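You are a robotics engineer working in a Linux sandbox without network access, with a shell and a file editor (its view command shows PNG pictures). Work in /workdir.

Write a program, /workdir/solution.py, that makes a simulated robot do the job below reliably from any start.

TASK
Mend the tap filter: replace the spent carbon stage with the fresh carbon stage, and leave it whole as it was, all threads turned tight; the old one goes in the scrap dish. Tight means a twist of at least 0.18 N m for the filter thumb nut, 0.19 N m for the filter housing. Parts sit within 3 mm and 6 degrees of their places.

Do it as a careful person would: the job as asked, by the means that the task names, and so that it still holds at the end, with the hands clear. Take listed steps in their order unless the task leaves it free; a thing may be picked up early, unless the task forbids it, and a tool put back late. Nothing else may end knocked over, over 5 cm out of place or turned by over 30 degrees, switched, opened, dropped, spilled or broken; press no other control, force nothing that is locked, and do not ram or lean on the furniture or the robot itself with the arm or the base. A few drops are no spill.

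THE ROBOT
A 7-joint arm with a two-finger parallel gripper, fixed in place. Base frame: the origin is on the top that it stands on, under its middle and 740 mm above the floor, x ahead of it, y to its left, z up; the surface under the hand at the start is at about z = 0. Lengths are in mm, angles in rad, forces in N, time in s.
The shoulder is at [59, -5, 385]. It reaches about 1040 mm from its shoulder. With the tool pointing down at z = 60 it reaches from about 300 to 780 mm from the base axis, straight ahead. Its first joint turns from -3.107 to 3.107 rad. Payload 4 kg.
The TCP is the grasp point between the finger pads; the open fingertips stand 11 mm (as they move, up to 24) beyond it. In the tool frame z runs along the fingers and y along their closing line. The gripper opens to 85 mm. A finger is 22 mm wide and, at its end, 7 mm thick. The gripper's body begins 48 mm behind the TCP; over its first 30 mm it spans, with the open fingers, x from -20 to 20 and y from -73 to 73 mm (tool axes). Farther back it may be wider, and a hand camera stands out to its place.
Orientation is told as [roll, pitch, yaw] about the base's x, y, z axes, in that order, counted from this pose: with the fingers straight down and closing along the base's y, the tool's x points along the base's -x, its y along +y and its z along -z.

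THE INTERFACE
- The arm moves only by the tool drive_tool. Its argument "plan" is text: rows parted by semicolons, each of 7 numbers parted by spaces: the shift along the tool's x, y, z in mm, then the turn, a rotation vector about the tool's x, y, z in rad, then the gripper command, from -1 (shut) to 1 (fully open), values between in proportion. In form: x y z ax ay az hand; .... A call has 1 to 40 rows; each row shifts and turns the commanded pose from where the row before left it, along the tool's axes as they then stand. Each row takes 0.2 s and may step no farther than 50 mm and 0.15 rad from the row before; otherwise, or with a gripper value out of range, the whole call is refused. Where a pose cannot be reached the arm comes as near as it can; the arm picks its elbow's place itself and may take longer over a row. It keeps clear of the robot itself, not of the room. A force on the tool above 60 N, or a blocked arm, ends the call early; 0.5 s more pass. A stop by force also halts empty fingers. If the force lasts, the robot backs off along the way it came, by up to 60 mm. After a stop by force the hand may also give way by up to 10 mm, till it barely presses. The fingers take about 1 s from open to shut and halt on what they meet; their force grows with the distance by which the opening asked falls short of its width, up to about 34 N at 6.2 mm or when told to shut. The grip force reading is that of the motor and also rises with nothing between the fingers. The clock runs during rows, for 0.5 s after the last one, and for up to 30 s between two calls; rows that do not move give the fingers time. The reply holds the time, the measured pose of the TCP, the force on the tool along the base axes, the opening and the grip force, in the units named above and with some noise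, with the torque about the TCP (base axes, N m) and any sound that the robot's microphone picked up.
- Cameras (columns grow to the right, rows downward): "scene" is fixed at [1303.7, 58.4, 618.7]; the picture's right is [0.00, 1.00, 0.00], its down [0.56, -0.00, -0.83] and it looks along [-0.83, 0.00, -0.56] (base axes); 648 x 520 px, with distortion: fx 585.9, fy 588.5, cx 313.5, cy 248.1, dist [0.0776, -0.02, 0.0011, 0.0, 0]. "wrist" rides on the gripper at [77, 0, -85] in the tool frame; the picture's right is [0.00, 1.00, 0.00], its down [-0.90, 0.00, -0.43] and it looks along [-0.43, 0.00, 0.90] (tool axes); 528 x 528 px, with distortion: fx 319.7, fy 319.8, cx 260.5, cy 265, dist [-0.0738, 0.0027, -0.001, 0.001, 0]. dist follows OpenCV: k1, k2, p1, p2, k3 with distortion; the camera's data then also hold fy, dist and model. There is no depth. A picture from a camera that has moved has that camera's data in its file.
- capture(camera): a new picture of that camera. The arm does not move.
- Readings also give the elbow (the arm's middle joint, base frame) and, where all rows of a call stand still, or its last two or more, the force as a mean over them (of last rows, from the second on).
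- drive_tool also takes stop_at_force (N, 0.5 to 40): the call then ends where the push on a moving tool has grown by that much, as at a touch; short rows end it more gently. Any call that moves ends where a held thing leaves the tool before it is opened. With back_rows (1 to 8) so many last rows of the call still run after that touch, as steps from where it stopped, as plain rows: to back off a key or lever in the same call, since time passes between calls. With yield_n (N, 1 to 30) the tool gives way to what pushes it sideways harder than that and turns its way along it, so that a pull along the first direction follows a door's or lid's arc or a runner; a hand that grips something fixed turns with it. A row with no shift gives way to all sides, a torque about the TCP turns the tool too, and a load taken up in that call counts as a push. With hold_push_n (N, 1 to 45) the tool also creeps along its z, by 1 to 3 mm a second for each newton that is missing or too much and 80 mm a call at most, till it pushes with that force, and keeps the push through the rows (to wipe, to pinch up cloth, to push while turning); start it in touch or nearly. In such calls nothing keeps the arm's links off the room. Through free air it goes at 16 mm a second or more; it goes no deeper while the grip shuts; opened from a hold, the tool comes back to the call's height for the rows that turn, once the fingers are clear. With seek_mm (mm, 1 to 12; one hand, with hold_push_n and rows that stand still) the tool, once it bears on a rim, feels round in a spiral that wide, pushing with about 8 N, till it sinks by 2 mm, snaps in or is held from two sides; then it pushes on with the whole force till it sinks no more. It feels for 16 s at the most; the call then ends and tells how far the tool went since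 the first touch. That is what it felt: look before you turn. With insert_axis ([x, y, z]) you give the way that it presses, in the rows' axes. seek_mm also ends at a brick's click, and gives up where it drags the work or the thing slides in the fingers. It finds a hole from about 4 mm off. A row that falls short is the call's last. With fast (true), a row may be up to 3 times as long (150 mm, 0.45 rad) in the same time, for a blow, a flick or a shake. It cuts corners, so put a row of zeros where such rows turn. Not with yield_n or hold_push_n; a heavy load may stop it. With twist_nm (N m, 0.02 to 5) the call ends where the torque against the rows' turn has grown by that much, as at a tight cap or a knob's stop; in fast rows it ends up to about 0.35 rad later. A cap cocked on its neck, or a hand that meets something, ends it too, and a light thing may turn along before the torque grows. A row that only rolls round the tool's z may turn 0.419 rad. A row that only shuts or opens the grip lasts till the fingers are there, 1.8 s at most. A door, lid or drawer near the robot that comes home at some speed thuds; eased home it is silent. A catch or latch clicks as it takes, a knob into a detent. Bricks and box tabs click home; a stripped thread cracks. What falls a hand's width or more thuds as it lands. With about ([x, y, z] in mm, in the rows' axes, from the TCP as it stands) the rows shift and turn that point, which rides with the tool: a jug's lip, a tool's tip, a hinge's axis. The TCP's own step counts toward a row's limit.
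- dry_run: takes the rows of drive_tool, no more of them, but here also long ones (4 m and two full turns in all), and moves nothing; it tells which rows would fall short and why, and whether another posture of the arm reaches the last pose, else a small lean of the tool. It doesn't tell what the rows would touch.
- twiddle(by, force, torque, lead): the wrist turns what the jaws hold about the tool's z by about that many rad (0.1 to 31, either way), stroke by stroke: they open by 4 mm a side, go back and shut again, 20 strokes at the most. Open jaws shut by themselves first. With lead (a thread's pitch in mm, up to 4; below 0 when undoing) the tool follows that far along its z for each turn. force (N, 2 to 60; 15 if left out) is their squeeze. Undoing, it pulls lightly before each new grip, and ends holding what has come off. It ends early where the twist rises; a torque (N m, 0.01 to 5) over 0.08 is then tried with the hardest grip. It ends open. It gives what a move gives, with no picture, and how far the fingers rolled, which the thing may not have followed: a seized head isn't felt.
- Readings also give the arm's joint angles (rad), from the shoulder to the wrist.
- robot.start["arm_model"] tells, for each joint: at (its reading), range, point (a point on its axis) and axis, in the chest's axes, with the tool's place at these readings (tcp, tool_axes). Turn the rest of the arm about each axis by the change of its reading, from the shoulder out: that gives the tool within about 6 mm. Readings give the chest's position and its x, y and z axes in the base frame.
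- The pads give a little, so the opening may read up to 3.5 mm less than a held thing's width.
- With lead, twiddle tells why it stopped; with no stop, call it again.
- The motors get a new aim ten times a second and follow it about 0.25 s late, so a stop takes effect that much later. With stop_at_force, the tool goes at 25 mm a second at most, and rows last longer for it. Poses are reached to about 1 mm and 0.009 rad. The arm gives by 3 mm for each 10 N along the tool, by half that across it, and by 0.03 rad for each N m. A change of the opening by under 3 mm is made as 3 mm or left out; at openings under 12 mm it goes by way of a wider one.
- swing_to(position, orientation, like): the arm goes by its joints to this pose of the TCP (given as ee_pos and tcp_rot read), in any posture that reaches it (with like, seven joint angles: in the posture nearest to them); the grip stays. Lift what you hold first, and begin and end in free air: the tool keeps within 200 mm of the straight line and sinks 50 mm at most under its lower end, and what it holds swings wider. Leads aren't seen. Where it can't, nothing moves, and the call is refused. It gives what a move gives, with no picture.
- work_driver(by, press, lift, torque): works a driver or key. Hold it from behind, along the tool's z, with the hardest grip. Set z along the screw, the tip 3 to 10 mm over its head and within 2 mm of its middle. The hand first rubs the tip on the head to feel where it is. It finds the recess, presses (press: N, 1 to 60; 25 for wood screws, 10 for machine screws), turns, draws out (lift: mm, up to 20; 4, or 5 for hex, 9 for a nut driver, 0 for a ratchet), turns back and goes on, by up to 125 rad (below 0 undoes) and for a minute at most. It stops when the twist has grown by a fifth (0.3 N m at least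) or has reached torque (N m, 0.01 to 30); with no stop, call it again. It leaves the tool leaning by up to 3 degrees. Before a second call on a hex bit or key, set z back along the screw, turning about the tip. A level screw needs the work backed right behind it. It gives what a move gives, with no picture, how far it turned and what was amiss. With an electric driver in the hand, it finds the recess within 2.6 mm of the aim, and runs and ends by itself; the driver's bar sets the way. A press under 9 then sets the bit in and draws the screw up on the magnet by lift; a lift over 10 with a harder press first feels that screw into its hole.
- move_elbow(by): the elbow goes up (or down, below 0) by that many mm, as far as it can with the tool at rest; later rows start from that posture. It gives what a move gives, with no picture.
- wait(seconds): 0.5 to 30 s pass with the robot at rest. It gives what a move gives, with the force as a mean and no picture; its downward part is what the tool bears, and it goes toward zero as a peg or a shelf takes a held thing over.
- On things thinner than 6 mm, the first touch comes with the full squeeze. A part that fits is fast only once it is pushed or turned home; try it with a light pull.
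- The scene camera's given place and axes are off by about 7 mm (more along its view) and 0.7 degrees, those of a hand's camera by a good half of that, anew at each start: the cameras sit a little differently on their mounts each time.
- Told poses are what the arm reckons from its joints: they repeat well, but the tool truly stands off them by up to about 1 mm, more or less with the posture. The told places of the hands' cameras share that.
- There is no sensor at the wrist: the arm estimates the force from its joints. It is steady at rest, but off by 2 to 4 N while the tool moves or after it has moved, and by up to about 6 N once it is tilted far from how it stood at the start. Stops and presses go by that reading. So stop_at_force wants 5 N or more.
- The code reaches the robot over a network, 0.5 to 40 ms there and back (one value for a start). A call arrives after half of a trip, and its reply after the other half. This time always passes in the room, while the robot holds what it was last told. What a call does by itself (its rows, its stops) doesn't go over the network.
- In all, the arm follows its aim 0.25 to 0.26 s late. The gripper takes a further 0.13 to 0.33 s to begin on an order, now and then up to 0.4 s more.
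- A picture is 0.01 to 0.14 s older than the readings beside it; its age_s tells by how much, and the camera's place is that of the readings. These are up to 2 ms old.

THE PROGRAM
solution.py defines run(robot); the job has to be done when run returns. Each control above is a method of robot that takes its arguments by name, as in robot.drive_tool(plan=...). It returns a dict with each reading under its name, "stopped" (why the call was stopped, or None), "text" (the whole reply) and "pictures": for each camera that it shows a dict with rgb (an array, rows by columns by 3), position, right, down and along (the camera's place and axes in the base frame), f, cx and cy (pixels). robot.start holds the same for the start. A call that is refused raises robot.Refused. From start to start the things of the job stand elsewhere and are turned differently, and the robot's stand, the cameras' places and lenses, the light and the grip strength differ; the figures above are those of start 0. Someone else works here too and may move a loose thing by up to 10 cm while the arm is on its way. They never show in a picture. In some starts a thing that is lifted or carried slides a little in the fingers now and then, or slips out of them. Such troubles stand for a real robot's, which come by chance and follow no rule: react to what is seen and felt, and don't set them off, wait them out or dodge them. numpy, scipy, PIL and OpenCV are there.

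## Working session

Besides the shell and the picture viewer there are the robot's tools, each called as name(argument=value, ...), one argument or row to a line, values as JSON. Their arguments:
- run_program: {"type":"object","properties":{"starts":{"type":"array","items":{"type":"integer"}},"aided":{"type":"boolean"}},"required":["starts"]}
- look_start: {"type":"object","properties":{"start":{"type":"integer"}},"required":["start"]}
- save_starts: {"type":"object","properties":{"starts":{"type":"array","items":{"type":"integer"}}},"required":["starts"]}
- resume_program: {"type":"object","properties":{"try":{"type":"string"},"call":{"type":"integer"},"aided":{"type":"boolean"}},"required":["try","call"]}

Start 0 reads:
time_s: 0.0
ee_pos: [441.7, 137.6, 349.5]
tcp_rot: [0.0, -0.002, 0.0]
ft_force: [0.0, 0.0, 0.0]
wrist_torque: [0.0, 0.0, 0.0]
finger_gap: 85.2
grasp_force: 0.0
joint angles: [-0.215, 0.387, -0.775, 1.689, 0.29, 1.183, 2.508]
elbow: [209.9, -40.2, 775.9]
chest position: [0.1, -0.1, 384.7]
chest axes: [[1.0, -0.0004, 0.0], [0.0004, 1.0, 0.0], [0.0, 0.0, 1.0]]
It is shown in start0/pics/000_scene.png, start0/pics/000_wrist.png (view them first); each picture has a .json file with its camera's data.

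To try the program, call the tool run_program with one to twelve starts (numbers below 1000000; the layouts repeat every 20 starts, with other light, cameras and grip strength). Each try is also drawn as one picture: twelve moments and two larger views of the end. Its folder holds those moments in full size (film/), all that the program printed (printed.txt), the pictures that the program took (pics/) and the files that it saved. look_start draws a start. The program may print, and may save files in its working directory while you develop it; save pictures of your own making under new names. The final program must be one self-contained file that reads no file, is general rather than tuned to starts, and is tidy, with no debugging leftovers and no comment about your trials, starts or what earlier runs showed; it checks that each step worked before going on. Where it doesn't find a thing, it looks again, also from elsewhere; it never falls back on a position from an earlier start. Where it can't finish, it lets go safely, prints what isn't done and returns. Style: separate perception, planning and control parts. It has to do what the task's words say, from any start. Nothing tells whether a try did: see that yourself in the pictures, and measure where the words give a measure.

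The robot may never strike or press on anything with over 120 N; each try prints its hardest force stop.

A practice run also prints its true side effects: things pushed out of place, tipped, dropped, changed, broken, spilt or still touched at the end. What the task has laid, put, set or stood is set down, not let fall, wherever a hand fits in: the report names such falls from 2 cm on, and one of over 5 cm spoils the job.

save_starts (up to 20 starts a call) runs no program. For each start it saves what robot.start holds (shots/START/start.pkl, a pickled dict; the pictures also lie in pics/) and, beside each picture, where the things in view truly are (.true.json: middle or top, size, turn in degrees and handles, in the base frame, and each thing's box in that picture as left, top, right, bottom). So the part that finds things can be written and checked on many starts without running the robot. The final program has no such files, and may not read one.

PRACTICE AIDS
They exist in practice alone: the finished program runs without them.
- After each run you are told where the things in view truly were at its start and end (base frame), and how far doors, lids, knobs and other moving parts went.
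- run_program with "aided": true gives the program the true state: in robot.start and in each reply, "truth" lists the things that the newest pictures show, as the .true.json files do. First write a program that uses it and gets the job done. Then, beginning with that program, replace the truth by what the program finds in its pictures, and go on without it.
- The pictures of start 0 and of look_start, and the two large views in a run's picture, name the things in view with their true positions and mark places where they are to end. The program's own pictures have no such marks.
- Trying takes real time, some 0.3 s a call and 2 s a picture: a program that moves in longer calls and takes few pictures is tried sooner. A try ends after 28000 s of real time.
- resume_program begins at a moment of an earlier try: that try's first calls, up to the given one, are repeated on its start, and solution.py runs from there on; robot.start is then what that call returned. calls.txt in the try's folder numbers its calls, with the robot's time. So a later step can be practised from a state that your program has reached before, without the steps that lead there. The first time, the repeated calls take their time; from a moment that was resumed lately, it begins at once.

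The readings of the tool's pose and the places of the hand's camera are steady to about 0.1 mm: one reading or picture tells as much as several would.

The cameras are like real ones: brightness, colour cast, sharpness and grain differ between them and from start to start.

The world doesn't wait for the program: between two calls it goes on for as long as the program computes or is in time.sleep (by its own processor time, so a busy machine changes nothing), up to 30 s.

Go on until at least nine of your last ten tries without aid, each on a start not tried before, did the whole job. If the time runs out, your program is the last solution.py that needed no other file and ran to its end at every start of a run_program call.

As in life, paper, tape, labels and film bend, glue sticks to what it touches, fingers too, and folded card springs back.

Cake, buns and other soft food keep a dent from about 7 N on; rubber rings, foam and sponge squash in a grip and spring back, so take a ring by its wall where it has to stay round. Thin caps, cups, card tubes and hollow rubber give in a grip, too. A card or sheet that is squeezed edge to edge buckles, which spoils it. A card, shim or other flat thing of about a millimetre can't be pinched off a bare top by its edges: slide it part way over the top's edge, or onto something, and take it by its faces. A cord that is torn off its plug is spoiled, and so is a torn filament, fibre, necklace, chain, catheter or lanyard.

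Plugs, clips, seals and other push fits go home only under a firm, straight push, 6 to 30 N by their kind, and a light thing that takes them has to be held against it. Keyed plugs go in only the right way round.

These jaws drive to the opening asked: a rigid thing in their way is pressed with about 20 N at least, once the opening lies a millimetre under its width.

```bash
cd /workdir; ls -laR . | head -50; cat start0/pics/*.json; nproc; free -g; python3 -c "import cv2, scipy, numpy; print(cv2.__version__, scipy.__version__, numpy.__version__)"; pip list 2>/dev/null
```

```text
.:
total 16
drwxr-xr-x  4 agent agent 4096 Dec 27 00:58 .
drwxr-xr-x 22 root  root  4096 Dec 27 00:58 ..
drwxr-xr-x  2 agent agent 4096 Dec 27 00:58 pics
drwxr-xr-x  3 agent agent 4096 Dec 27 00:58 start0

./pics:
total 8
drwxr-xr-x 2 agent agent 4096 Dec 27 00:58 .
drwxr-xr-x 4 agent agent 4096 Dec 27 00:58 ..

./start0:
total 12
drwxr-xr-x 3 agent agent 4096 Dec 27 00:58 .
drwxr-xr-x 4 agent agent 4096 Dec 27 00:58 ..
drwxr-xr-x 2 agent agent 4096 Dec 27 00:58 pics

./start0/pics:
total 728
drwxr-xr-x 2 agent agent   4096 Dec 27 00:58 .
drwxr-xr-x 3 agent agent   4096 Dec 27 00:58 ..
-rw-r--r-- 1 agent agent    264 Jan  1  1970 000_scene.json
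-rw-r--r-- 1 agent agent 396622 Jan  1  1970 000_scene.png
-rw-r--r-- 1 agent agent    271 Jan  1  1970 000_wrist.json
-rw-r--r-- 1 agent agent 330523 Jan  1  1970 000_wrist.png
{"position": [1303.7, 58.4, 618.7], "right": [0.0038, 1.0, 0.0], "down": [0.5621, -0.0022, -0.8271], "along": [-0.8271, 0.0032, -0.5621], "f": 585.9, "cx": 313.5, "cy": 248.1, "fy": 588.5, "dist": [0.0776, -0.02, 0.0011, 0.0, 0], "model": "radial", "age_s": 0.075}{"position": [364.6, 138.8, 434.5], "right": [0.0004, 1.0, -0.0002], "down": [0.9023, -0.0003, 0.4311], "along": [0.4311, -0.0004, -0.9023], "f": 319.7, "cx": 260.5, "cy": 265.0, "fy": 319.8, "dist": [-0.0738, 0.0027, -0.001, 0.001, 0], "model": "radial", "age_s": 0.025}2
               total        used        free      shared  buff/cache   available
Mem:               3           0           3           0           0           3
Swap:              0           0           0
4.12.0 1.16.1 2.3.5
```

View /workdir/start0/pics/000_scene.png

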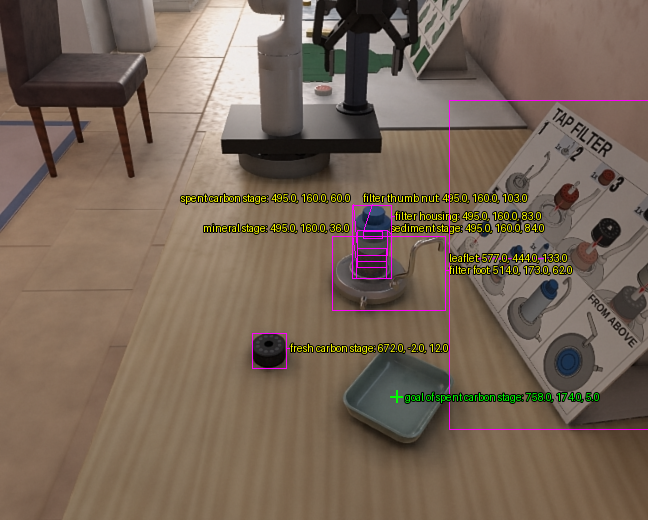

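View /workdir/start0/pics/000_wrist.png

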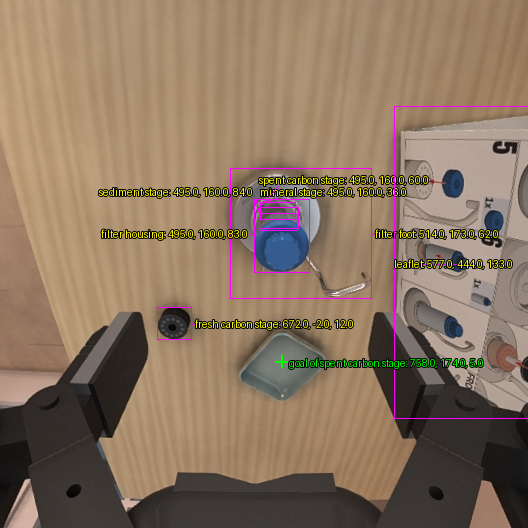

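save_starts(
  starts=[0,1,2,3,4,5,6,7,8,9,10,11,12,13,14,15,16,17,18,19],
)

```text
shots/0: start.pkl, pics/000_scene.true.json, pics/000_wrist.true.json
shots/1: start.pkl, pics/000_scene.true.json, pics/000_wrist.true.json
shots/2: start.pkl, pics/000_scene.true.json, pics/000_wrist.true.json
shots/3: start.pkl, pics/000_scene.true.json, pics/000_wrist.true.json
shots/4: start.pkl, pics/000_scene.true.json, pics/000_wrist.true.json
shots/5: start.pkl, pics/000_scene.true.json, pics/000_wrist.true.json
shots/6: start.pkl, pics/000_scene.true.json, pics/000_wrist.true.json
shots/7: start.pkl, pics/000_scene.true.json, pics/000_wrist.true.json
shots/8: start.pkl, pics/000_scene.true.json, pics/000_wrist.true.json
shots/9: start.pkl, pics/000_scene.true.json, pics/000_wrist.true.json
shots/10: start.pkl, pics/000_scene.true.json, pics/000_wrist.true.json
shots/11: start.pkl, pics/000_scene.true.json, pics/000_wrist.true.json
shots/12: start.pkl, pics/000_scene.true.json, pics/000_wrist.true.json
shots/13: start.pkl, pics/000_scene.true.json, pics/000_wrist.true.json
shots/14: start.pkl, pics/000_scene.true.json, pics/000_wrist.true.json
shots/15: start.pkl, pics/000_scene.true.json, pics/000_wrist.true.json
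shots/16: start.pkl, pics/000_scene.true.json, pics/000_wrist.true.json
shots/17: start.pkl, pics/000_scene.true.json, pics/000_wrist.true.json
shots/18: start.pkl, pics/000_scene.true.json, pics/000_wrist.true.json
shots/19: start.pkl, pics/000_scene.true.json, pics/000_wrist.true.json
```

```bash
cd /workdir; ls -R shots/0; cat shots/0/pics/*.true.json; python3 -c "
import pickle
s=pickle.load(open('shots/0/start.pkl','rb'))
for k,v in s.items():
    if k=='pictures':
        for c,p in v.items():
            print(c,{kk:(vv.shape if kk=='rgb' else vv) for kk,vv in p.items()})
    else: print(k,repr(v))
"
```

```text
shots/0:
pics
start.pkl

shots/0/pics:
000_scene.json
000_scene.png
000_scene.true.json
000_wrist.json
000_wrist.png
000_wrist.true.json
{"time_s": 0.0, "things": [{"name": "filter foot", "centre": [514.0, 173.0, 62.0], "size": [135.0, 173.0, 125.0], "yaw": -48.0, "tilt": 0, "foot_top_z": [0.0, 125.0], "box": [332, 236, 445, 310]}, {"name": "mineral stage", "centre": [495.0, 160.0, 36.0], "size": [46.0, 46.0, 24.0], "yaw": -48.0, "tilt": 0, "foot_top_z": [24.0, 48.0], "box": [356, 261, 386, 278]}, {"name": "fresh carbon stage", "centre": [672.0, -2.0, 12.0], "size": [46.0, 46.0, 24.0], "yaw": -101.0, "tilt": 0, "foot_top_z": [0.0, 24.0], "box": [252, 333, 286, 368]}, {"name": "sediment stage", "centre": [495.0, 160.0, 84.0], "size": [46.0, 46.0, 24.0], "yaw": -48.0, "tilt": 0, "foot_top_z": [72.0, 96.0], "box": [357, 230, 387, 255]}, {"name": "filter thumb nut", "centre": [495.0, 160.0, 103.0], "size": [31.0, 31.0, 15.0], "yaw": -48.0, "tilt": 0, "foot_top_z": [96.0, 111.0], "box": [363, 231, 382, 238]}, {"name": "filter housing", "centre": [495.0, 160.0, 83.0], "size": [59.0, 59.0, 117.0], "yaw": -48.0, "tilt": 0, "foot_top_z": [24.0, 141.0], "box": [352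, 205, 391, 278]}, {"name": "spent carbon stage", "centre": [495.0, 160.0, 60.0], "size": [46.0, 46.0, 24.0], "yaw": -48.0, "tilt": 0, "foot_top_z": [48.0, 72.0], "box": [357, 248, 386, 267]}, {"name": "filter scrap", "top": [758.0, 174.0, 5.0], "size": [110.0, 90.0], "yaw": -36.0}, {"name": "leaflet", "centre": [577.0, 444.0, 133.0], "size": [420.0, 193.0, 265.0], "yaw": 9.0, "tilt": 0, "foot_top_z": [0.0, 265.0], "box": [449, 100, 658, 429]}]}{"time_s": 0.0, "things": [{"name": "filter foot", "centre": [514.0, 173.0, 62.0], "size": [135.0, 173.0, 125.0], "yaw": -48.0, "tilt": 0, "foot_top_z": [0.0, 125.0], "box": [230, 168, 371, 298]}, {"name": "mineral stage", "centre": [495.0, 160.0, 36.0], "size": [46.0, 46.0, 24.0], "yaw": -48.0, "tilt": 0, "foot_top_z": [24.0, 48.0], "box": [260, 202, 295, 219]}, {"name": "fresh carbon stage", "centre": [672.0, -2.0, 12.0], "size": [46.0, 46.0, 24.0], "yaw": -101.0, "tilt": 0, "foot_top_z": [0.0, 24.0], "box": [157, 307, 191, 339]}, {"name": "sediment stage", "centre": [495.0, 160.0, 84.0], "size": [46.0, 46.0, 24.0], "yaw": -48.0, "tilt": 0, "foot_top_z": [72.0, 96.0], "box": [259, 213, 297, 230]}, {"name": "filter thumb nut", "centre": [495.0, 160.0, 103.0], "size": [31.0, 31.0, 15.0], "yaw": -48.0, "tilt": 0, "foot_top_z": [96.0, 111.0]}, {"name": "filter housing", "centre": [495.0, 160.0, 83.0], "size": [59.0, 59.0, 117.0], "yaw": -48.0, "tilt": 0, "foot_top_z": [24.0, 141.0], "box": [254, 199, 309, 272]}, {"name": "spent carbon stage", "centre": [495.0, 160.0, 60.0], "size": [46.0, 46.0, 24.0], "yaw": -48.0, "tilt": 0, "foot_top_z": [48.0, 72.0], "box": [259, 207, 298, 228]}, {"name": "filter scrap", "top": [758.0, 174.0, 5.0], "size": [110.0, 90.0], "yaw": -36.0}, {"name": "leaflet", "centre": [577.0, 444.0, 133.0], "size":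 [420.0, 193.0, 265.0], "yaw": 9.0, "tilt": 0, "foot_top_z": [0.0, 265.0], "box": [394, 106, 543, 418]}]}stopped None
text 'time_s: 0.0\nee_pos: [441.7, 137.6, 349.5]\ntcp_rot: [0.0, -0.002, 0.0]\nft_force: [0.0, 0.0, 0.0]\nwrist_torque: [0.0, 0.0, 0.0]\nfinger_gap: 85.2\ngrasp_force: 0.0\njoint angles: [-0.215, 0.387, -0.775, 1.689, 0.29, 1.183, 2.508]\nelbow: [209.9, -40.2, 775.9]\nchest position: [0.1, -0.1, 384.7]\nchest axes: [[1.0, -0.0004, 0.0], [0.0004, 1.0, 0.0], [0.0, 0.0, 1.0]]'
time_s 0.0
ee_pos [441.7, 137.6, 349.5]
tcp_rot [0.0, -0.002, 0.0]
ft_force [0.0, 0.0, 0.0]
wrist_torque [0.0, 0.0, 0.0]
finger_gap 85.2
grasp_force 0.0
joint angles [-0.215, 0.387, -0.775, 1.689, 0.29, 1.183, 2.508]
elbow [209.9, -40.2, 775.9]
chest position [0.1, -0.1, 384.7]
chest axes [[1.0, -0.0004, 0.0], [0.0004, 1.0, 0.0], [0.0, 0.0, 1.0]]
scene {'position': array([1303.7,   58.4,  618.7]), 'right': array([0.0038, 1.    , 0.    ]), 'down': array([ 0.5621, -0.0022, -0.8271]), 'along': array([-0.8271,  0.0032, -0.5621]), 'f': 585.9, 'cx': 313.5, 'cy': 248.1, 'fy': 588.5, 'dist': array([ 0.0776, -0.02  ,  0.0011,  0.    ,  0.    ]), 'model': 'radial', 'age_s': 0.075, 'rgb': (520, 648, 3)}
wrist {'position': array([364.6, 138.8, 434.5]), 'right': array([ 4.e-04,  1.e+00, -2.e-04]), 'down': array([ 9.023e-01, -3.000e-04,  4.311e-01]), 'along': array([ 4.311e-01, -4.000e-04, -9.023e-01]), 'f': 319.7, 'cx': 260.5, 'cy': 265.0, 'fy': 319.8, 'dist': array([-0.0738,  0.0027, -0.001 ,  0.001 ,  0.    ]), 'model': 'radial', 'age_s': 0.025, 'rgb': (528, 528, 3)}
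arm_model {'at': [-0.21502, 0.38746, -0.7744, 1.68896, 0.28972, 1.18298, 2.50821], 'range': [[-3.05433, 3.05433], [-2.19911, 2.19911], [-3.05433, 3.05433], [0.03491, 2.53073], [-3.05433, 3.05433], [-2.04204, 2.04204], [-3.05433, 3.05433]], 'point': [[60.0, 0.0, -128.3], [58.9, -5.3, 0.0], [135.2, -28.4, 194.8], [209.8, -40.1, 391.3], [362.4, 79.4, 314.3], [441.4, 137.6, 274.4], [441.4, 137.8, 106.9]], 'axis': [[0.0, 0.0, 1.0], [0.2134, 0.977, 0.0], [-0.3691, 0.0806, -0.9259], [-0.48, 0.8365, 0.2642], [-0.7468, -0.5477, 0.3773], [-0.5915, 0.8063, -0.0003], [-0.001, -0.0003, 1.0]], 'slides': [False, False, False, False, False, False, False], 'tcp': [441.6, 137.8, -35.1], 'tool_axes': [[-1.0, 0.0005, -0.001], [0.0005, 1.0, 0.0003], [0.001, 0.0003, -1.0]]}
```

```bash
cd /workdir; mkdir -p dev; cat > dev/mont.py <<'E'
import cv2, numpy as np, sys
def montage(ims, cols, size=None):
    if size: ims=[cv2.resize(i,size,interpolation=cv2.INTER_AREA) for i in ims]
    h=max(i.shape[0] for i in ims); w=max(i.shape[1] for i in ims)
    rows=(len(ims)+cols-1)//cols
    out=np.zeros((rows*h,cols*w,3),np.uint8)
    for k,i in enumerate(ims):
        out[k//cols*h:k//cols*h+i.shape[0],k%cols*w:k%cols*w+i.shape[1]]=i
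    return out
if __name__=='__main__':
    for cam in ('scene','wrist'):
        for part in range(0,20,6):
            ims=[]
            for s in range(part,min(20,part+6)):
                im=cv2.imread(f'shots/{s}/pics/000_{cam}.png')
                cv2.putText(im,str(s),(5,25),0,0.9,(0,255,255),2)
                ims.append(im)
            cv2.imwrite(f'dev/m_{cam}_{part}.png',montage(ims,3))
E
python3 dev/mont.py; ls dev
```

```text
m_scene_0.png
m_scene_12.png
m_scene_18.png
m_scene_6.png
m_wrist_0.png
m_wrist_12.png
m_wrist_18.png
m_wrist_6.png
mont.py
```

View /workdir/dev/m_scene_0.png

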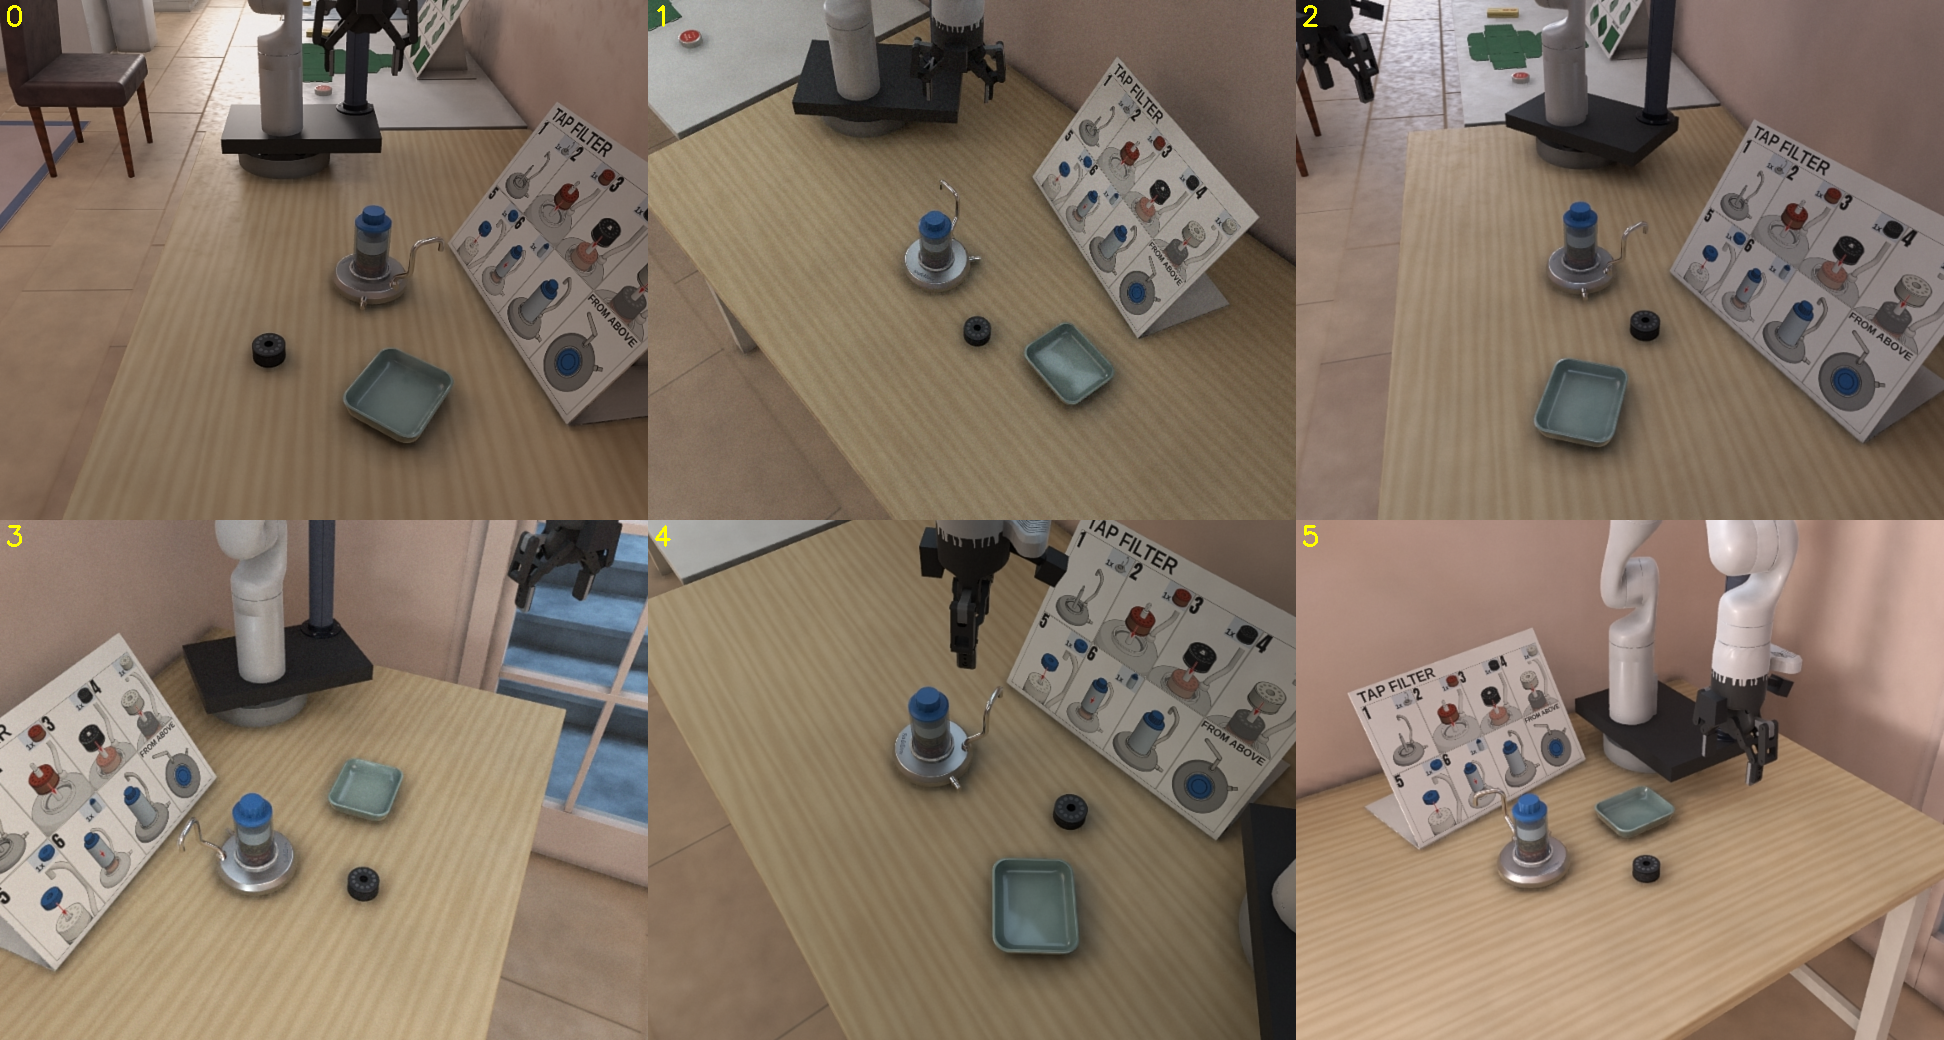

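View /workdir/dev/m_wrist_0.png

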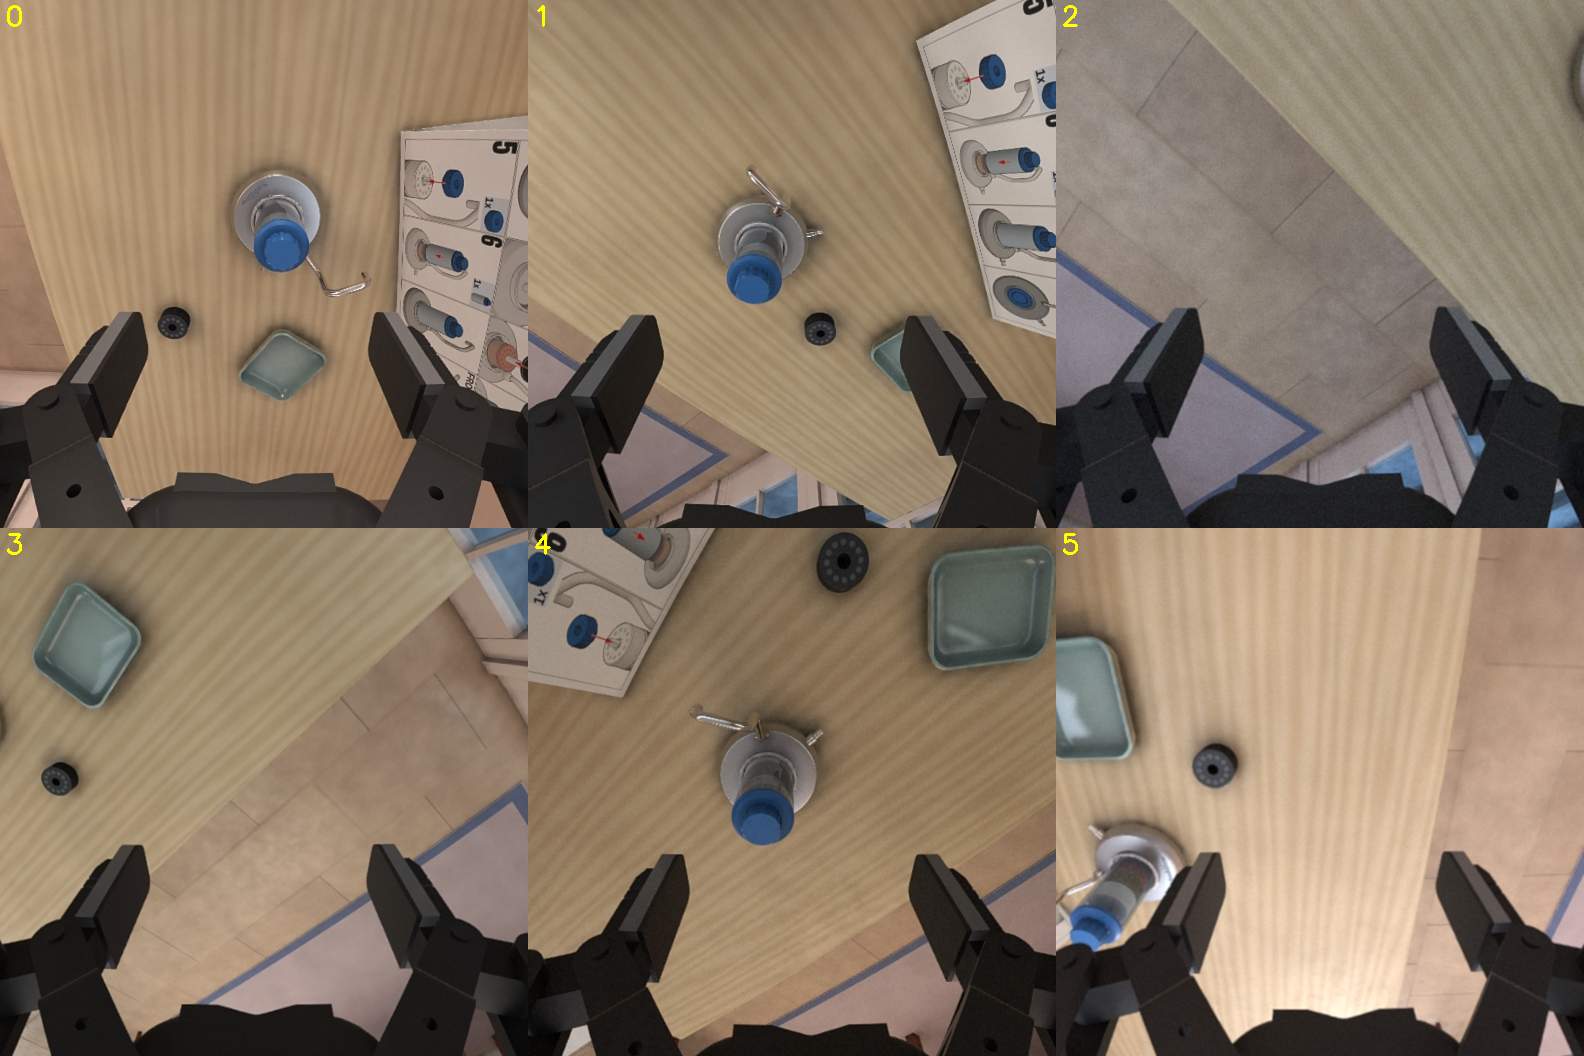

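```bash
cd /workdir; python3 -c "
import json,pickle
for s in range(20):
    T={}
    for c in ('scene','wrist'):
        for t in json.load(open(f'shots/{s}/pics/000_{c}.true.json'))['things']: T[t['name']]=t
    st=pickle.load(open(f'shots/{s}/start.pkl','rb'))
    print('---',s,st['ee_pos'],st['tcp_rot'],st['pictures']['scene']['position'] if 'pictures' in st else st['scene']['position'])
    for n,t in T.items(): print('   ',n,t.get('centre',t.get('top')),t['size'],t['yaw'])
"
```

```text
--- 0 [441.7, 137.6, 349.5] [0.0, -0.002, 0.0] [1303.7   58.4  618.7]
    filter foot [514.0, 173.0, 62.0] [135.0, 173.0, 125.0] -48.0
    mineral stage [495.0, 160.0, 36.0] [46.0, 46.0, 24.0] -48.0
    fresh carbon stage [672.0, -2.0, 12.0] [46.0, 46.0, 24.0] -101.0
    sediment stage [495.0, 160.0, 84.0] [46.0, 46.0, 24.0] -48.0
    filter thumb nut [495.0, 160.0, 103.0] [31.0, 31.0, 15.0] -48.0
    filter housing [495.0, 160.0, 83.0] [59.0, 59.0, 117.0] -48.0
    spent carbon stage [495.0, 160.0, 60.0] [46.0, 46.0, 24.0] -48.0
    filter scrap [758.0, 174.0, 5.0] [110.0, 90.0] -36.0
    leaflet [577.0, 444.0, 133.0] [420.0, 193.0, 265.0] 9.0
--- 1 [351.3, 235.2, 343.4] [0.0, 0.0, 0.0] [1240.3  302.3 1095. ]
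    filter foot [424.0, 214.0, 62.0] [135.0, 173.0, 125.0] 66.0
    mineral stage [443.0, 201.0, 36.0] [46.0, 46.0, 24.0] 66.0
    fresh carbon stage [589.0, 288.0, 12.0] [46.0, 46.0, 24.0] 10.0
    sediment stage [443.0, 201.0, 84.0] [46.0, 46.0, 24.0] 66.0
    filter housing [443.0, 201.0, 83.0] [59.0, 59.0, 117.0] 66.0
    spent carbon stage [443.0, 201.0, 60.0] [46.0, 46.0, 24.0] 66.0
    filter scrap [642.0, 446.0, 5.0] [110.0, 90.0] 40.0
    leaflet [346.0, 561.0, 133.0] [420.0, 193.0, 265.0] 27.0
--- 2 [537.9, -80.3, 308.8] [0.0, 0.0, 0.002] [1100.   747.8  683.1]
    filter foot [407.0, 295.0, 62.0] [135.0, 173.0, 125.0] 4.0
    mineral stage [405.0, 273.0, 36.0] [46.0, 46.0, 24.0] 4.0
    fresh carbon stage [473.0, 443.0, 12.0] [46.0, 46.0, 24.0] -124.0
    sediment stage [405.0, 273.0, 84.0] [46.0, 46.0, 24.0] 4.0
    filter thumb nut [405.0, 273.0, 103.0] [31.0, 31.0, 15.0] 4.0
    filter housing [405.0, 273.0, 83.0] [59.0, 59.0, 117.0] 4.0
    spent carbon stage [405.0, 273.0, 60.0] [46.0, 46.0, 24.0] 4.0
    filter scrap [654.0, 443.0, 5.0] [110.0, 90.0] 19.0
--- 3 [438.9, 320.3, 374.0] [0.0, 0.0, 0.0] [1077.6 -271.5  775.6]
    filter foot [439.0, -152.0, 62.0] [135.0, 173.0, 125.0] 164.0
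    mineral stage [448.0, -132.0, 36.0] [46.0, 46.0, 24.0] 164.0
    fresh carbon stage [551.0, 7.0, 12.0] [46.0, 46.0, 24.0] -152.0
    sediment stage [448.0, -132.0, 84.0] [46.0, 46.0, 24.0] 164.0
    filter housing [448.0, -132.0, 83.0] [59.0, 59.0, 117.0] 164.0
    spent carbon stage [448.0, -132.0, 60.0] [46.0, 46.0, 24.0] 164.0
    filter scrap [364.0, 96.0, 5.0] [110.0, 90.0] 139.0
    scrap dish [364.0, 96.0, 13.0] [130.0, 110.0, 25.0] 139.0
--- 4 [492.3, -179.3, 296.7] [0.0, -0.002, 0.0] [388.2 369.  818.6]
    filter foot [540.0, -206.0, 62.0] [135.0, 173.0, 125.0] 96.0
    mineral stage [563.0, -207.0, 36.0] [46.0, 46.0, 24.0] 96.0
    fresh carbon stage [340.0, -131.0, 12.0] [46.0, 46.0, 24.0] -115.0
    sediment stage [563.0, -207.0, 84.0] [46.0, 46.0, 24.0] 96.0
    filter housing [563.0, -207.0, 83.0] [59.0, 59.0, 117.0] 96.0
    spent carbon stage [563.0, -207.0, 60.0] [46.0, 46.0, 24.0] 96.0
    filter scrap [376.0, 24.0, 5.0] [110.0, 90.0] 99.0
    leaflet [243.0, -328.0, 133.0] [420.0, 193.0, 265.0] 143.0
    scrap dish [376.0, 24.0, 13.0] [130.0, 110.0, 25.0] 99.0
--- 5 [215.4, 461.3, 273.7] [0.0, 0.0, 0.0] [ 842.  1086.9  818. ]
    filter foot [416.0, 183.0, 62.0] [135.0, 173.0, 125.0] -175.0
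    mineral stage [417.0, 205.0, 36.0] [46.0, 46.0, 24.0] -175.0
    fresh carbon stage [268.0, 337.0, 12.0] [46.0, 46.0, 24.0] 63.0
    sediment stage [417.0, 205.0, 84.0] [46.0, 46.0, 24.0] -175.0
    filter thumb nut [417.0, 205.0, 103.0] [31.0, 31.0, 15.0] -175.0
    filter housing [417.0, 205.0, 83.0] [59.0, 59.0, 117.0] -175.0
    spent carbon stage [417.0, 205.0, 60.0] [46.0, 46.0, 24.0] -175.0
    filter scrap [189.0, 194.0, 5.0] [110.0, 90.0] -180.0
    scrap dish [189.0, 194.0, 13.0] [130.0, 110.0, 25.0] -180.0
--- 6 [300.4, 333.6, 316.4] [0.0, 0.0, 0.0] [1395.6  403.4  999.5]
    filter foot [496.0, 72.0, 62.0] [135.0, 173.0, 125.0] 104.0
    mineral stage [519.0, 74.0, 36.0] [46.0, 46.0, 24.0] 104.0
    fresh carbon stage [667.0, 234.0, 12.0] [46.0, 46.0, 24.0] -37.0
    sediment stage [519.0, 74.0, 84.0] [46.0, 46.0, 24.0] 104.0
    filter thumb nut [519.0, 74.0, 103.0] [31.0, 31.0, 15.0] 104.0
    filter housing [519.0, 74.0, 83.0] [59.0, 59.0, 117.0] 104.0
    spent carbon stage [519.0, 74.0, 60.0] [46.0, 46.0, 24.0] 104.0
    filter scrap [704.0, 406.0, 5.0] [110.0, 90.0] 25.0
    leaflet [361.0, 345.0, 133.0] [420.0, 193.0, 265.0] 48.0
--- 7 [539.0, -75.4, 308.7] [-0.002, 0.0, 0.002] [286.8 374.  813.9]
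    filter foot [624.0, -163.0, 62.0] [135.0, 173.0, 125.0] 150.0
    mineral stage [639.0, -145.0, 36.0] [46.0, 46.0, 24.0] 150.0
    fresh carbon stage [371.0, -364.0, 12.0] [46.0, 46.0, 24.0] 68.0
    sediment stage [639.0, -145.0, 84.0] [46.0, 46.0, 24.0] 150.0
    filter housing [639.0, -145.0, 83.0] [59.0, 59.0, 117.0] 150.0
    spent carbon stage [639.0, -145.0, 60.0] [46.0, 46.0, 24.0] 150.0
    filter scrap [328.0, -212.0, 5.0] [110.0, 90.0] -25.0
    scrap dish [328.0, -212.0, 13.0] [130.0, 110.0, 25.0] -25.0
--- 8 [517.8, -165.5, 305.5] [0.0, 0.0, 0.0] [306.5 418.6 777.8]
    filter foot [667.0, -272.0, 62.0] [135.0, 173.0, 125.0] 63.0
    mineral stage [686.0, -286.0, 36.0] [46.0, 46.0, 24.0] 63.0
    fresh carbon stage [505.0, -161.0, 12.0] [46.0, 46.0, 24.0] -39.0
    sediment stage [686.0, -286.0, 84.0] [46.0, 46.0, 24.0] 63.0
    filter thumb nut [686.0, -286.0, 103.0] [31.0, 31.0, 15.0] 63.0
    filter housing [686.0, -286.0, 83.0] [59.0, 59.0, 117.0] 63.0
    spent carbon stage [686.0, -286.0, 60.0] [46.0, 46.0, 24.0] 63.0
    filter scrap [495.0, -17.0, 5.0] [110.0, 90.0] -145.0
    scrap dish [495.0, -17.0, 13.0] [130.0, 110.0, 25.0] -145.0
    leaflet [279.0, -300.0, 133.0] [420.0, 193.0, 265.0] 152.0
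--- 9 [542.8, -0.4, 347.6] [0.0, 0.002, 0.0] [ 957.9 -692.4  676.5]
    filter foot [605.0, -190.0, 62.0] [135.0, 173.0, 125.0] 141.0
    mineral stage [622.0, -175.0, 36.0] [46.0, 46.0, 24.0] 141.0
    fresh carbon stage [401.0, -236.0, 12.0] [46.0, 46.0, 24.0] -51.0
    sediment stage [622.0, -175.0, 84.0] [46.0, 46.0, 24.0] 141.0
    filter housing [622.0, -175.0, 83.0] [59.0, 59.0, 117.0] 141.0
    spent carbon stage [622.0, -175.0, 60.0] [46.0, 46.0, 24.0] 141.0
    filter scrap [345.0, -121.0, 5.0] [110.0, 90.0] 144.0
    scrap dish [345.0, -121.0, 13.0] [130.0, 110.0, 25.0] 144.0
--- 10 [402.5, 369.4, 274.6] [0.0, 0.0, 0.0] [1186.   540.7 1146.2]
    filter foot [386.0, 299.0, 62.0] [135.0, 173.0, 125.0] 60.0
    mineral stage [404.0, 284.0, 36.0] [46.0, 46.0, 24.0] 60.0
    fresh carbon stage [459.0, 447.0, 12.0] [46.0, 46.0, 24.0] 91.0
    sediment stage [404.0, 284.0, 84.0] [46.0, 46.0, 24.0] 60.0
    filter housing [404.0, 284.0, 83.0] [59.0, 59.0, 117.0] 60.0
    spent carbon stage [404.0, 284.0, 60.0] [46.0, 46.0, 24.0] 60.0
    filter scrap [606.0, 580.0, 5.0] [110.0, 90.0] 82.0
    leaflet [209.0, 621.0, 133.0] [420.0, 193.0, 265.0] 38.0
    scrap dish [606.0, 580.0, 13.0] [130.0, 110.0, 25.0] 82.0
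--- 11 [362.4, -313.4, 266.3] [0.0, 0.0, 0.0] [329.9 482.6 668. ]
    filter foot [634.0, -238.0, 62.0] [135.0, 173.0, 125.0] -179.0
    mineral stage [638.0, -215.0, 36.0] [46.0, 46.0, 24.0] -179.0
    fresh carbon stage [464.0, -102.0, 12.0] [46.0, 46.0, 24.0] -108.0
    sediment stage [638.0, -215.0, 84.0] [46.0, 46.0, 24.0] -179.0
    filter thumb nut [638.0, -215.0, 103.0] [31.0, 31.0, 15.0] -179.0
    filter housing [638.0, -215.0, 83.0] [59.0, 59.0, 117.0] -179.0
    spent carbon stage [638.0, -215.0, 60.0] [46.0, 46.0, 24.0] -179.0
    filter scrap [345.0, -36.0, 5.0] [110.0, 90.0] 104.0
    leaflet [355.0, -411.0, 133.0] [420.0, 193.0, 265.0] 145.0
    scrap dish [345.0, -36.0, 13.0] [130.0, 110.0, 25.0] 104.0
--- 12 [284.5, 361.5, 347.6] [0.002, -0.002, 0.0] [1302.8   45.3  777.6]
    filter foot [523.0, 226.0, 62.0] [135.0, 173.0, 125.0] -7.0
    mineral stage [516.0, 205.0, 36.0] [46.0, 46.0, 24.0] -7.0
    fresh carbon stage [713.0, 83.0, 12.0] [46.0, 46.0, 24.0] 40.0
    sediment stage [516.0, 205.0, 84.0] [46.0, 46.0, 24.0] -7.0
    filter thumb nut [516.0, 205.0, 103.0] [31.0, 31.0, 15.0] -7.0
    filter housing [516.0, 205.0, 83.0] [59.0, 59.0, 117.0] -7.0
    spent carbon stage [516.0, 205.0, 60.0] [46.0, 46.0, 24.0] -7.0
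    filter scrap [738.0, 275.0, 5.0] [110.0, 90.0] -24.0
--- 13 [440.4, 317.5, 366.8] [0.0, 0.0, 0.001] [1367.1  541.9  882. ]
    filter foot [356.0, 336.0, 62.0] [135.0, 173.0, 125.0] 86.0
    mineral stage [378.0, 331.0, 36.0] [46.0, 46.0, 24.0] 86.0
    fresh carbon stage [548.0, 445.0, 12.0] [46.0, 46.0, 24.0] -3.0
    sediment stage [378.0, 331.0, 84.0] [46.0, 46.0, 24.0] 86.0
    filter thumb nut [378.0, 331.0, 103.0] [31.0, 31.0, 15.0] 86.0
    filter housing [378.0, 331.0, 83.0] [59.0, 59.0, 117.0] 86.0
    spent carbon stage [378.0, 331.0, 60.0] [46.0, 46.0, 24.0] 86.0
    filter scrap [531.0, 613.0, 5.0] [110.0, 90.0] 11.0
--- 14 [498.8, 228.7, 308.7] [0.0, 0.0, -0.002] [1187.7  -13.2  687.5]
    filter foot [424.0, 273.0, 62.0] [135.0, 173.0, 125.0] -46.0
    mineral stage [406.0, 260.0, 36.0] [46.0, 46.0, 24.0] -46.0
    fresh carbon stage [681.0, 137.0, 12.0] [46.0, 46.0, 24.0] 12.0
    sediment stage [406.0, 260.0, 84.0] [46.0, 46.0, 24.0] -46.0
    filter thumb nut [406.0, 260.0, 103.0] [31.0, 31.0, 15.0] -46.0
    filter housing [406.0, 260.0, 83.0] [59.0, 59.0, 117.0] -46.0
    spent carbon stage [406.0, 260.0, 60.0] [46.0, 46.0, 24.0] -46.0
    filter scrap [729.0, 283.0, 5.0] [110.0, 90.0] 10.0
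    scrap dish [729.0, 283.0, 13.0] [130.0, 110.0, 25.0] 10.0
    leaflet [615.0, 555.0, 133.0] [420.0, 193.0, 265.0] -1.0
--- 15 [-55.8, -456.4, 344.7] [0.0, 0.0, 0.0] [724.9 -21.3 734.2]
    filter foot [112.0, -569.0, 62.0] [135.0, 173.0, 125.0] 89.0
    mineral stage [135.0, -573.0, 36.0] [46.0, 46.0, 24.0] 89.0
    fresh carbon stage [250.0, -332.0, 12.0] [46.0, 46.0, 24.0] 8.0
    sediment stage [135.0, -573.0, 84.0] [46.0, 46.0, 24.0] 89.0
    filter thumb nut [135.0, -573.0, 103.0] [31.0, 31.0, 15.0] 89.0
    filter housing [135.0, -573.0, 83.0] [59.0, 59.0, 117.0] 89.0
    spent carbon stage [135.0, -573.0, 60.0] [46.0, 46.0, 24.0] 89.0
    filter scrap [47.0, -247.0, 5.0] [110.0, 90.0] 81.0
    leaflet [-165.0, -509.0, 133.0] [420.0, 193.0, 265.0] 83.0
    scrap dish [47.0, -247.0, 13.0] [130.0, 110.0, 25.0] 81.0
--- 16 [187.0, -401.7, 352.7] [0.0, 0.0, 0.0] [897.7 307.7 757.2]
    filter foot [669.0, -253.0, 62.0] [135.0, 173.0, 125.0] -119.0
    mineral stage [651.0, -239.0, 36.0] [46.0, 46.0, 24.0] -119.0
    fresh carbon stage [509.0, -148.0, 12.0] [46.0, 46.0, 24.0] 100.0
    sediment stage [651.0, -239.0, 84.0] [46.0, 46.0, 24.0] -119.0
    filter thumb nut [651.0, -239.0, 103.0] [31.0, 31.0, 15.0] -119.0
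    filter housing [651.0, -239.0, 83.0] [59.0, 59.0, 117.0] -119.0
    spent carbon stage [651.0, -239.0, 60.0] [46.0, 46.0, 24.0] -119.0
    filter scrap [321.0, -233.0, 5.0] [110.0, 90.0] 170.0
    leaflet [386.0, -544.0, 133.0] [420.0, 193.0, 265.0] -159.0
    scrap dish [321.0, -233.0, 13.0] [130.0, 110.0, 25.0] 170.0
--- 17 [456.4, 294.8, 342.3] [0.0, 0.0, 0.0] [1124.5  615.8 1079.1]
    filter foot [302.0, 373.0, 62.0] [135.0, 173.0, 125.0] 54.0
    mineral stage [318.0, 356.0, 36.0] [46.0, 46.0, 24.0] 54.0
    fresh carbon stage [408.0, 462.0, 12.0] [46.0, 46.0, 24.0] -162.0
    sediment stage [318.0, 356.0, 84.0] [46.0, 46.0, 24.0] 54.0
    filter housing [318.0, 356.0, 83.0] [59.0, 59.0, 117.0] 54.0
    spent carbon stage [318.0, 356.0, 60.0] [46.0, 46.0, 24.0] 54.0
    filter scrap [553.0, 597.0, 5.0] [110.0, 90.0] 21.0
--- 18 [212.6, 407.7, 336.8] [0.0, 0.002, 0.0] [1083.3 -249.7 1132.3]
    filter foot [470.0, 292.0, 62.0] [135.0, 173.0, 125.0] -30.0
    mineral stage [456.0, 274.0, 36.0] [46.0, 46.0, 24.0] -30.0
    fresh carbon stage [669.0, 301.0, 12.0] [46.0, 46.0, 24.0] -130.0
    sediment stage [456.0, 274.0, 84.0] [46.0, 46.0, 24.0] -30.0
    filter thumb nut [456.0, 274.0, 103.0] [31.0, 31.0, 15.0] -30.0
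    filter housing [456.0, 274.0, 83.0] [59.0, 59.0, 117.0] -30.0
    spent carbon stage [456.0, 274.0, 60.0] [46.0, 46.0, 24.0] -30.0
    filter scrap [700.0, 119.0, 5.0] [110.0, 90.0] -33.0
--- 19 [232.6, -483.6, 317.5] [0.0, 0.0, 0.0] [534.1 486.  702.6]
    filter foot [525.0, -354.0, 62.0] [135.0, 173.0, 125.0] 106.0
    mineral stage [547.0, -351.0, 36.0] [46.0, 46.0, 24.0] 106.0
    fresh carbon stage [434.0, -225.0, 12.0] [46.0, 46.0, 24.0] 12.0
    sediment stage [547.0, -351.0, 84.0] [46.0, 46.0, 24.0] 106.0
    filter thumb nut [547.0, -351.0, 103.0] [31.0, 31.0, 15.0] 106.0
    filter housing [547.0, -351.0, 83.0] [59.0, 59.0, 117.0] 106.0
    spent carbon stage [547.0, -351.0, 60.0] [46.0, 46.0, 24.0] 106.0
    filter scrap [564.0, -38.0, 5.0] [110.0, 90.0] 171.0
    leaflet [229.0, -409.0, 133.0] [420.0, 193.0, 265.0] 132.0
```

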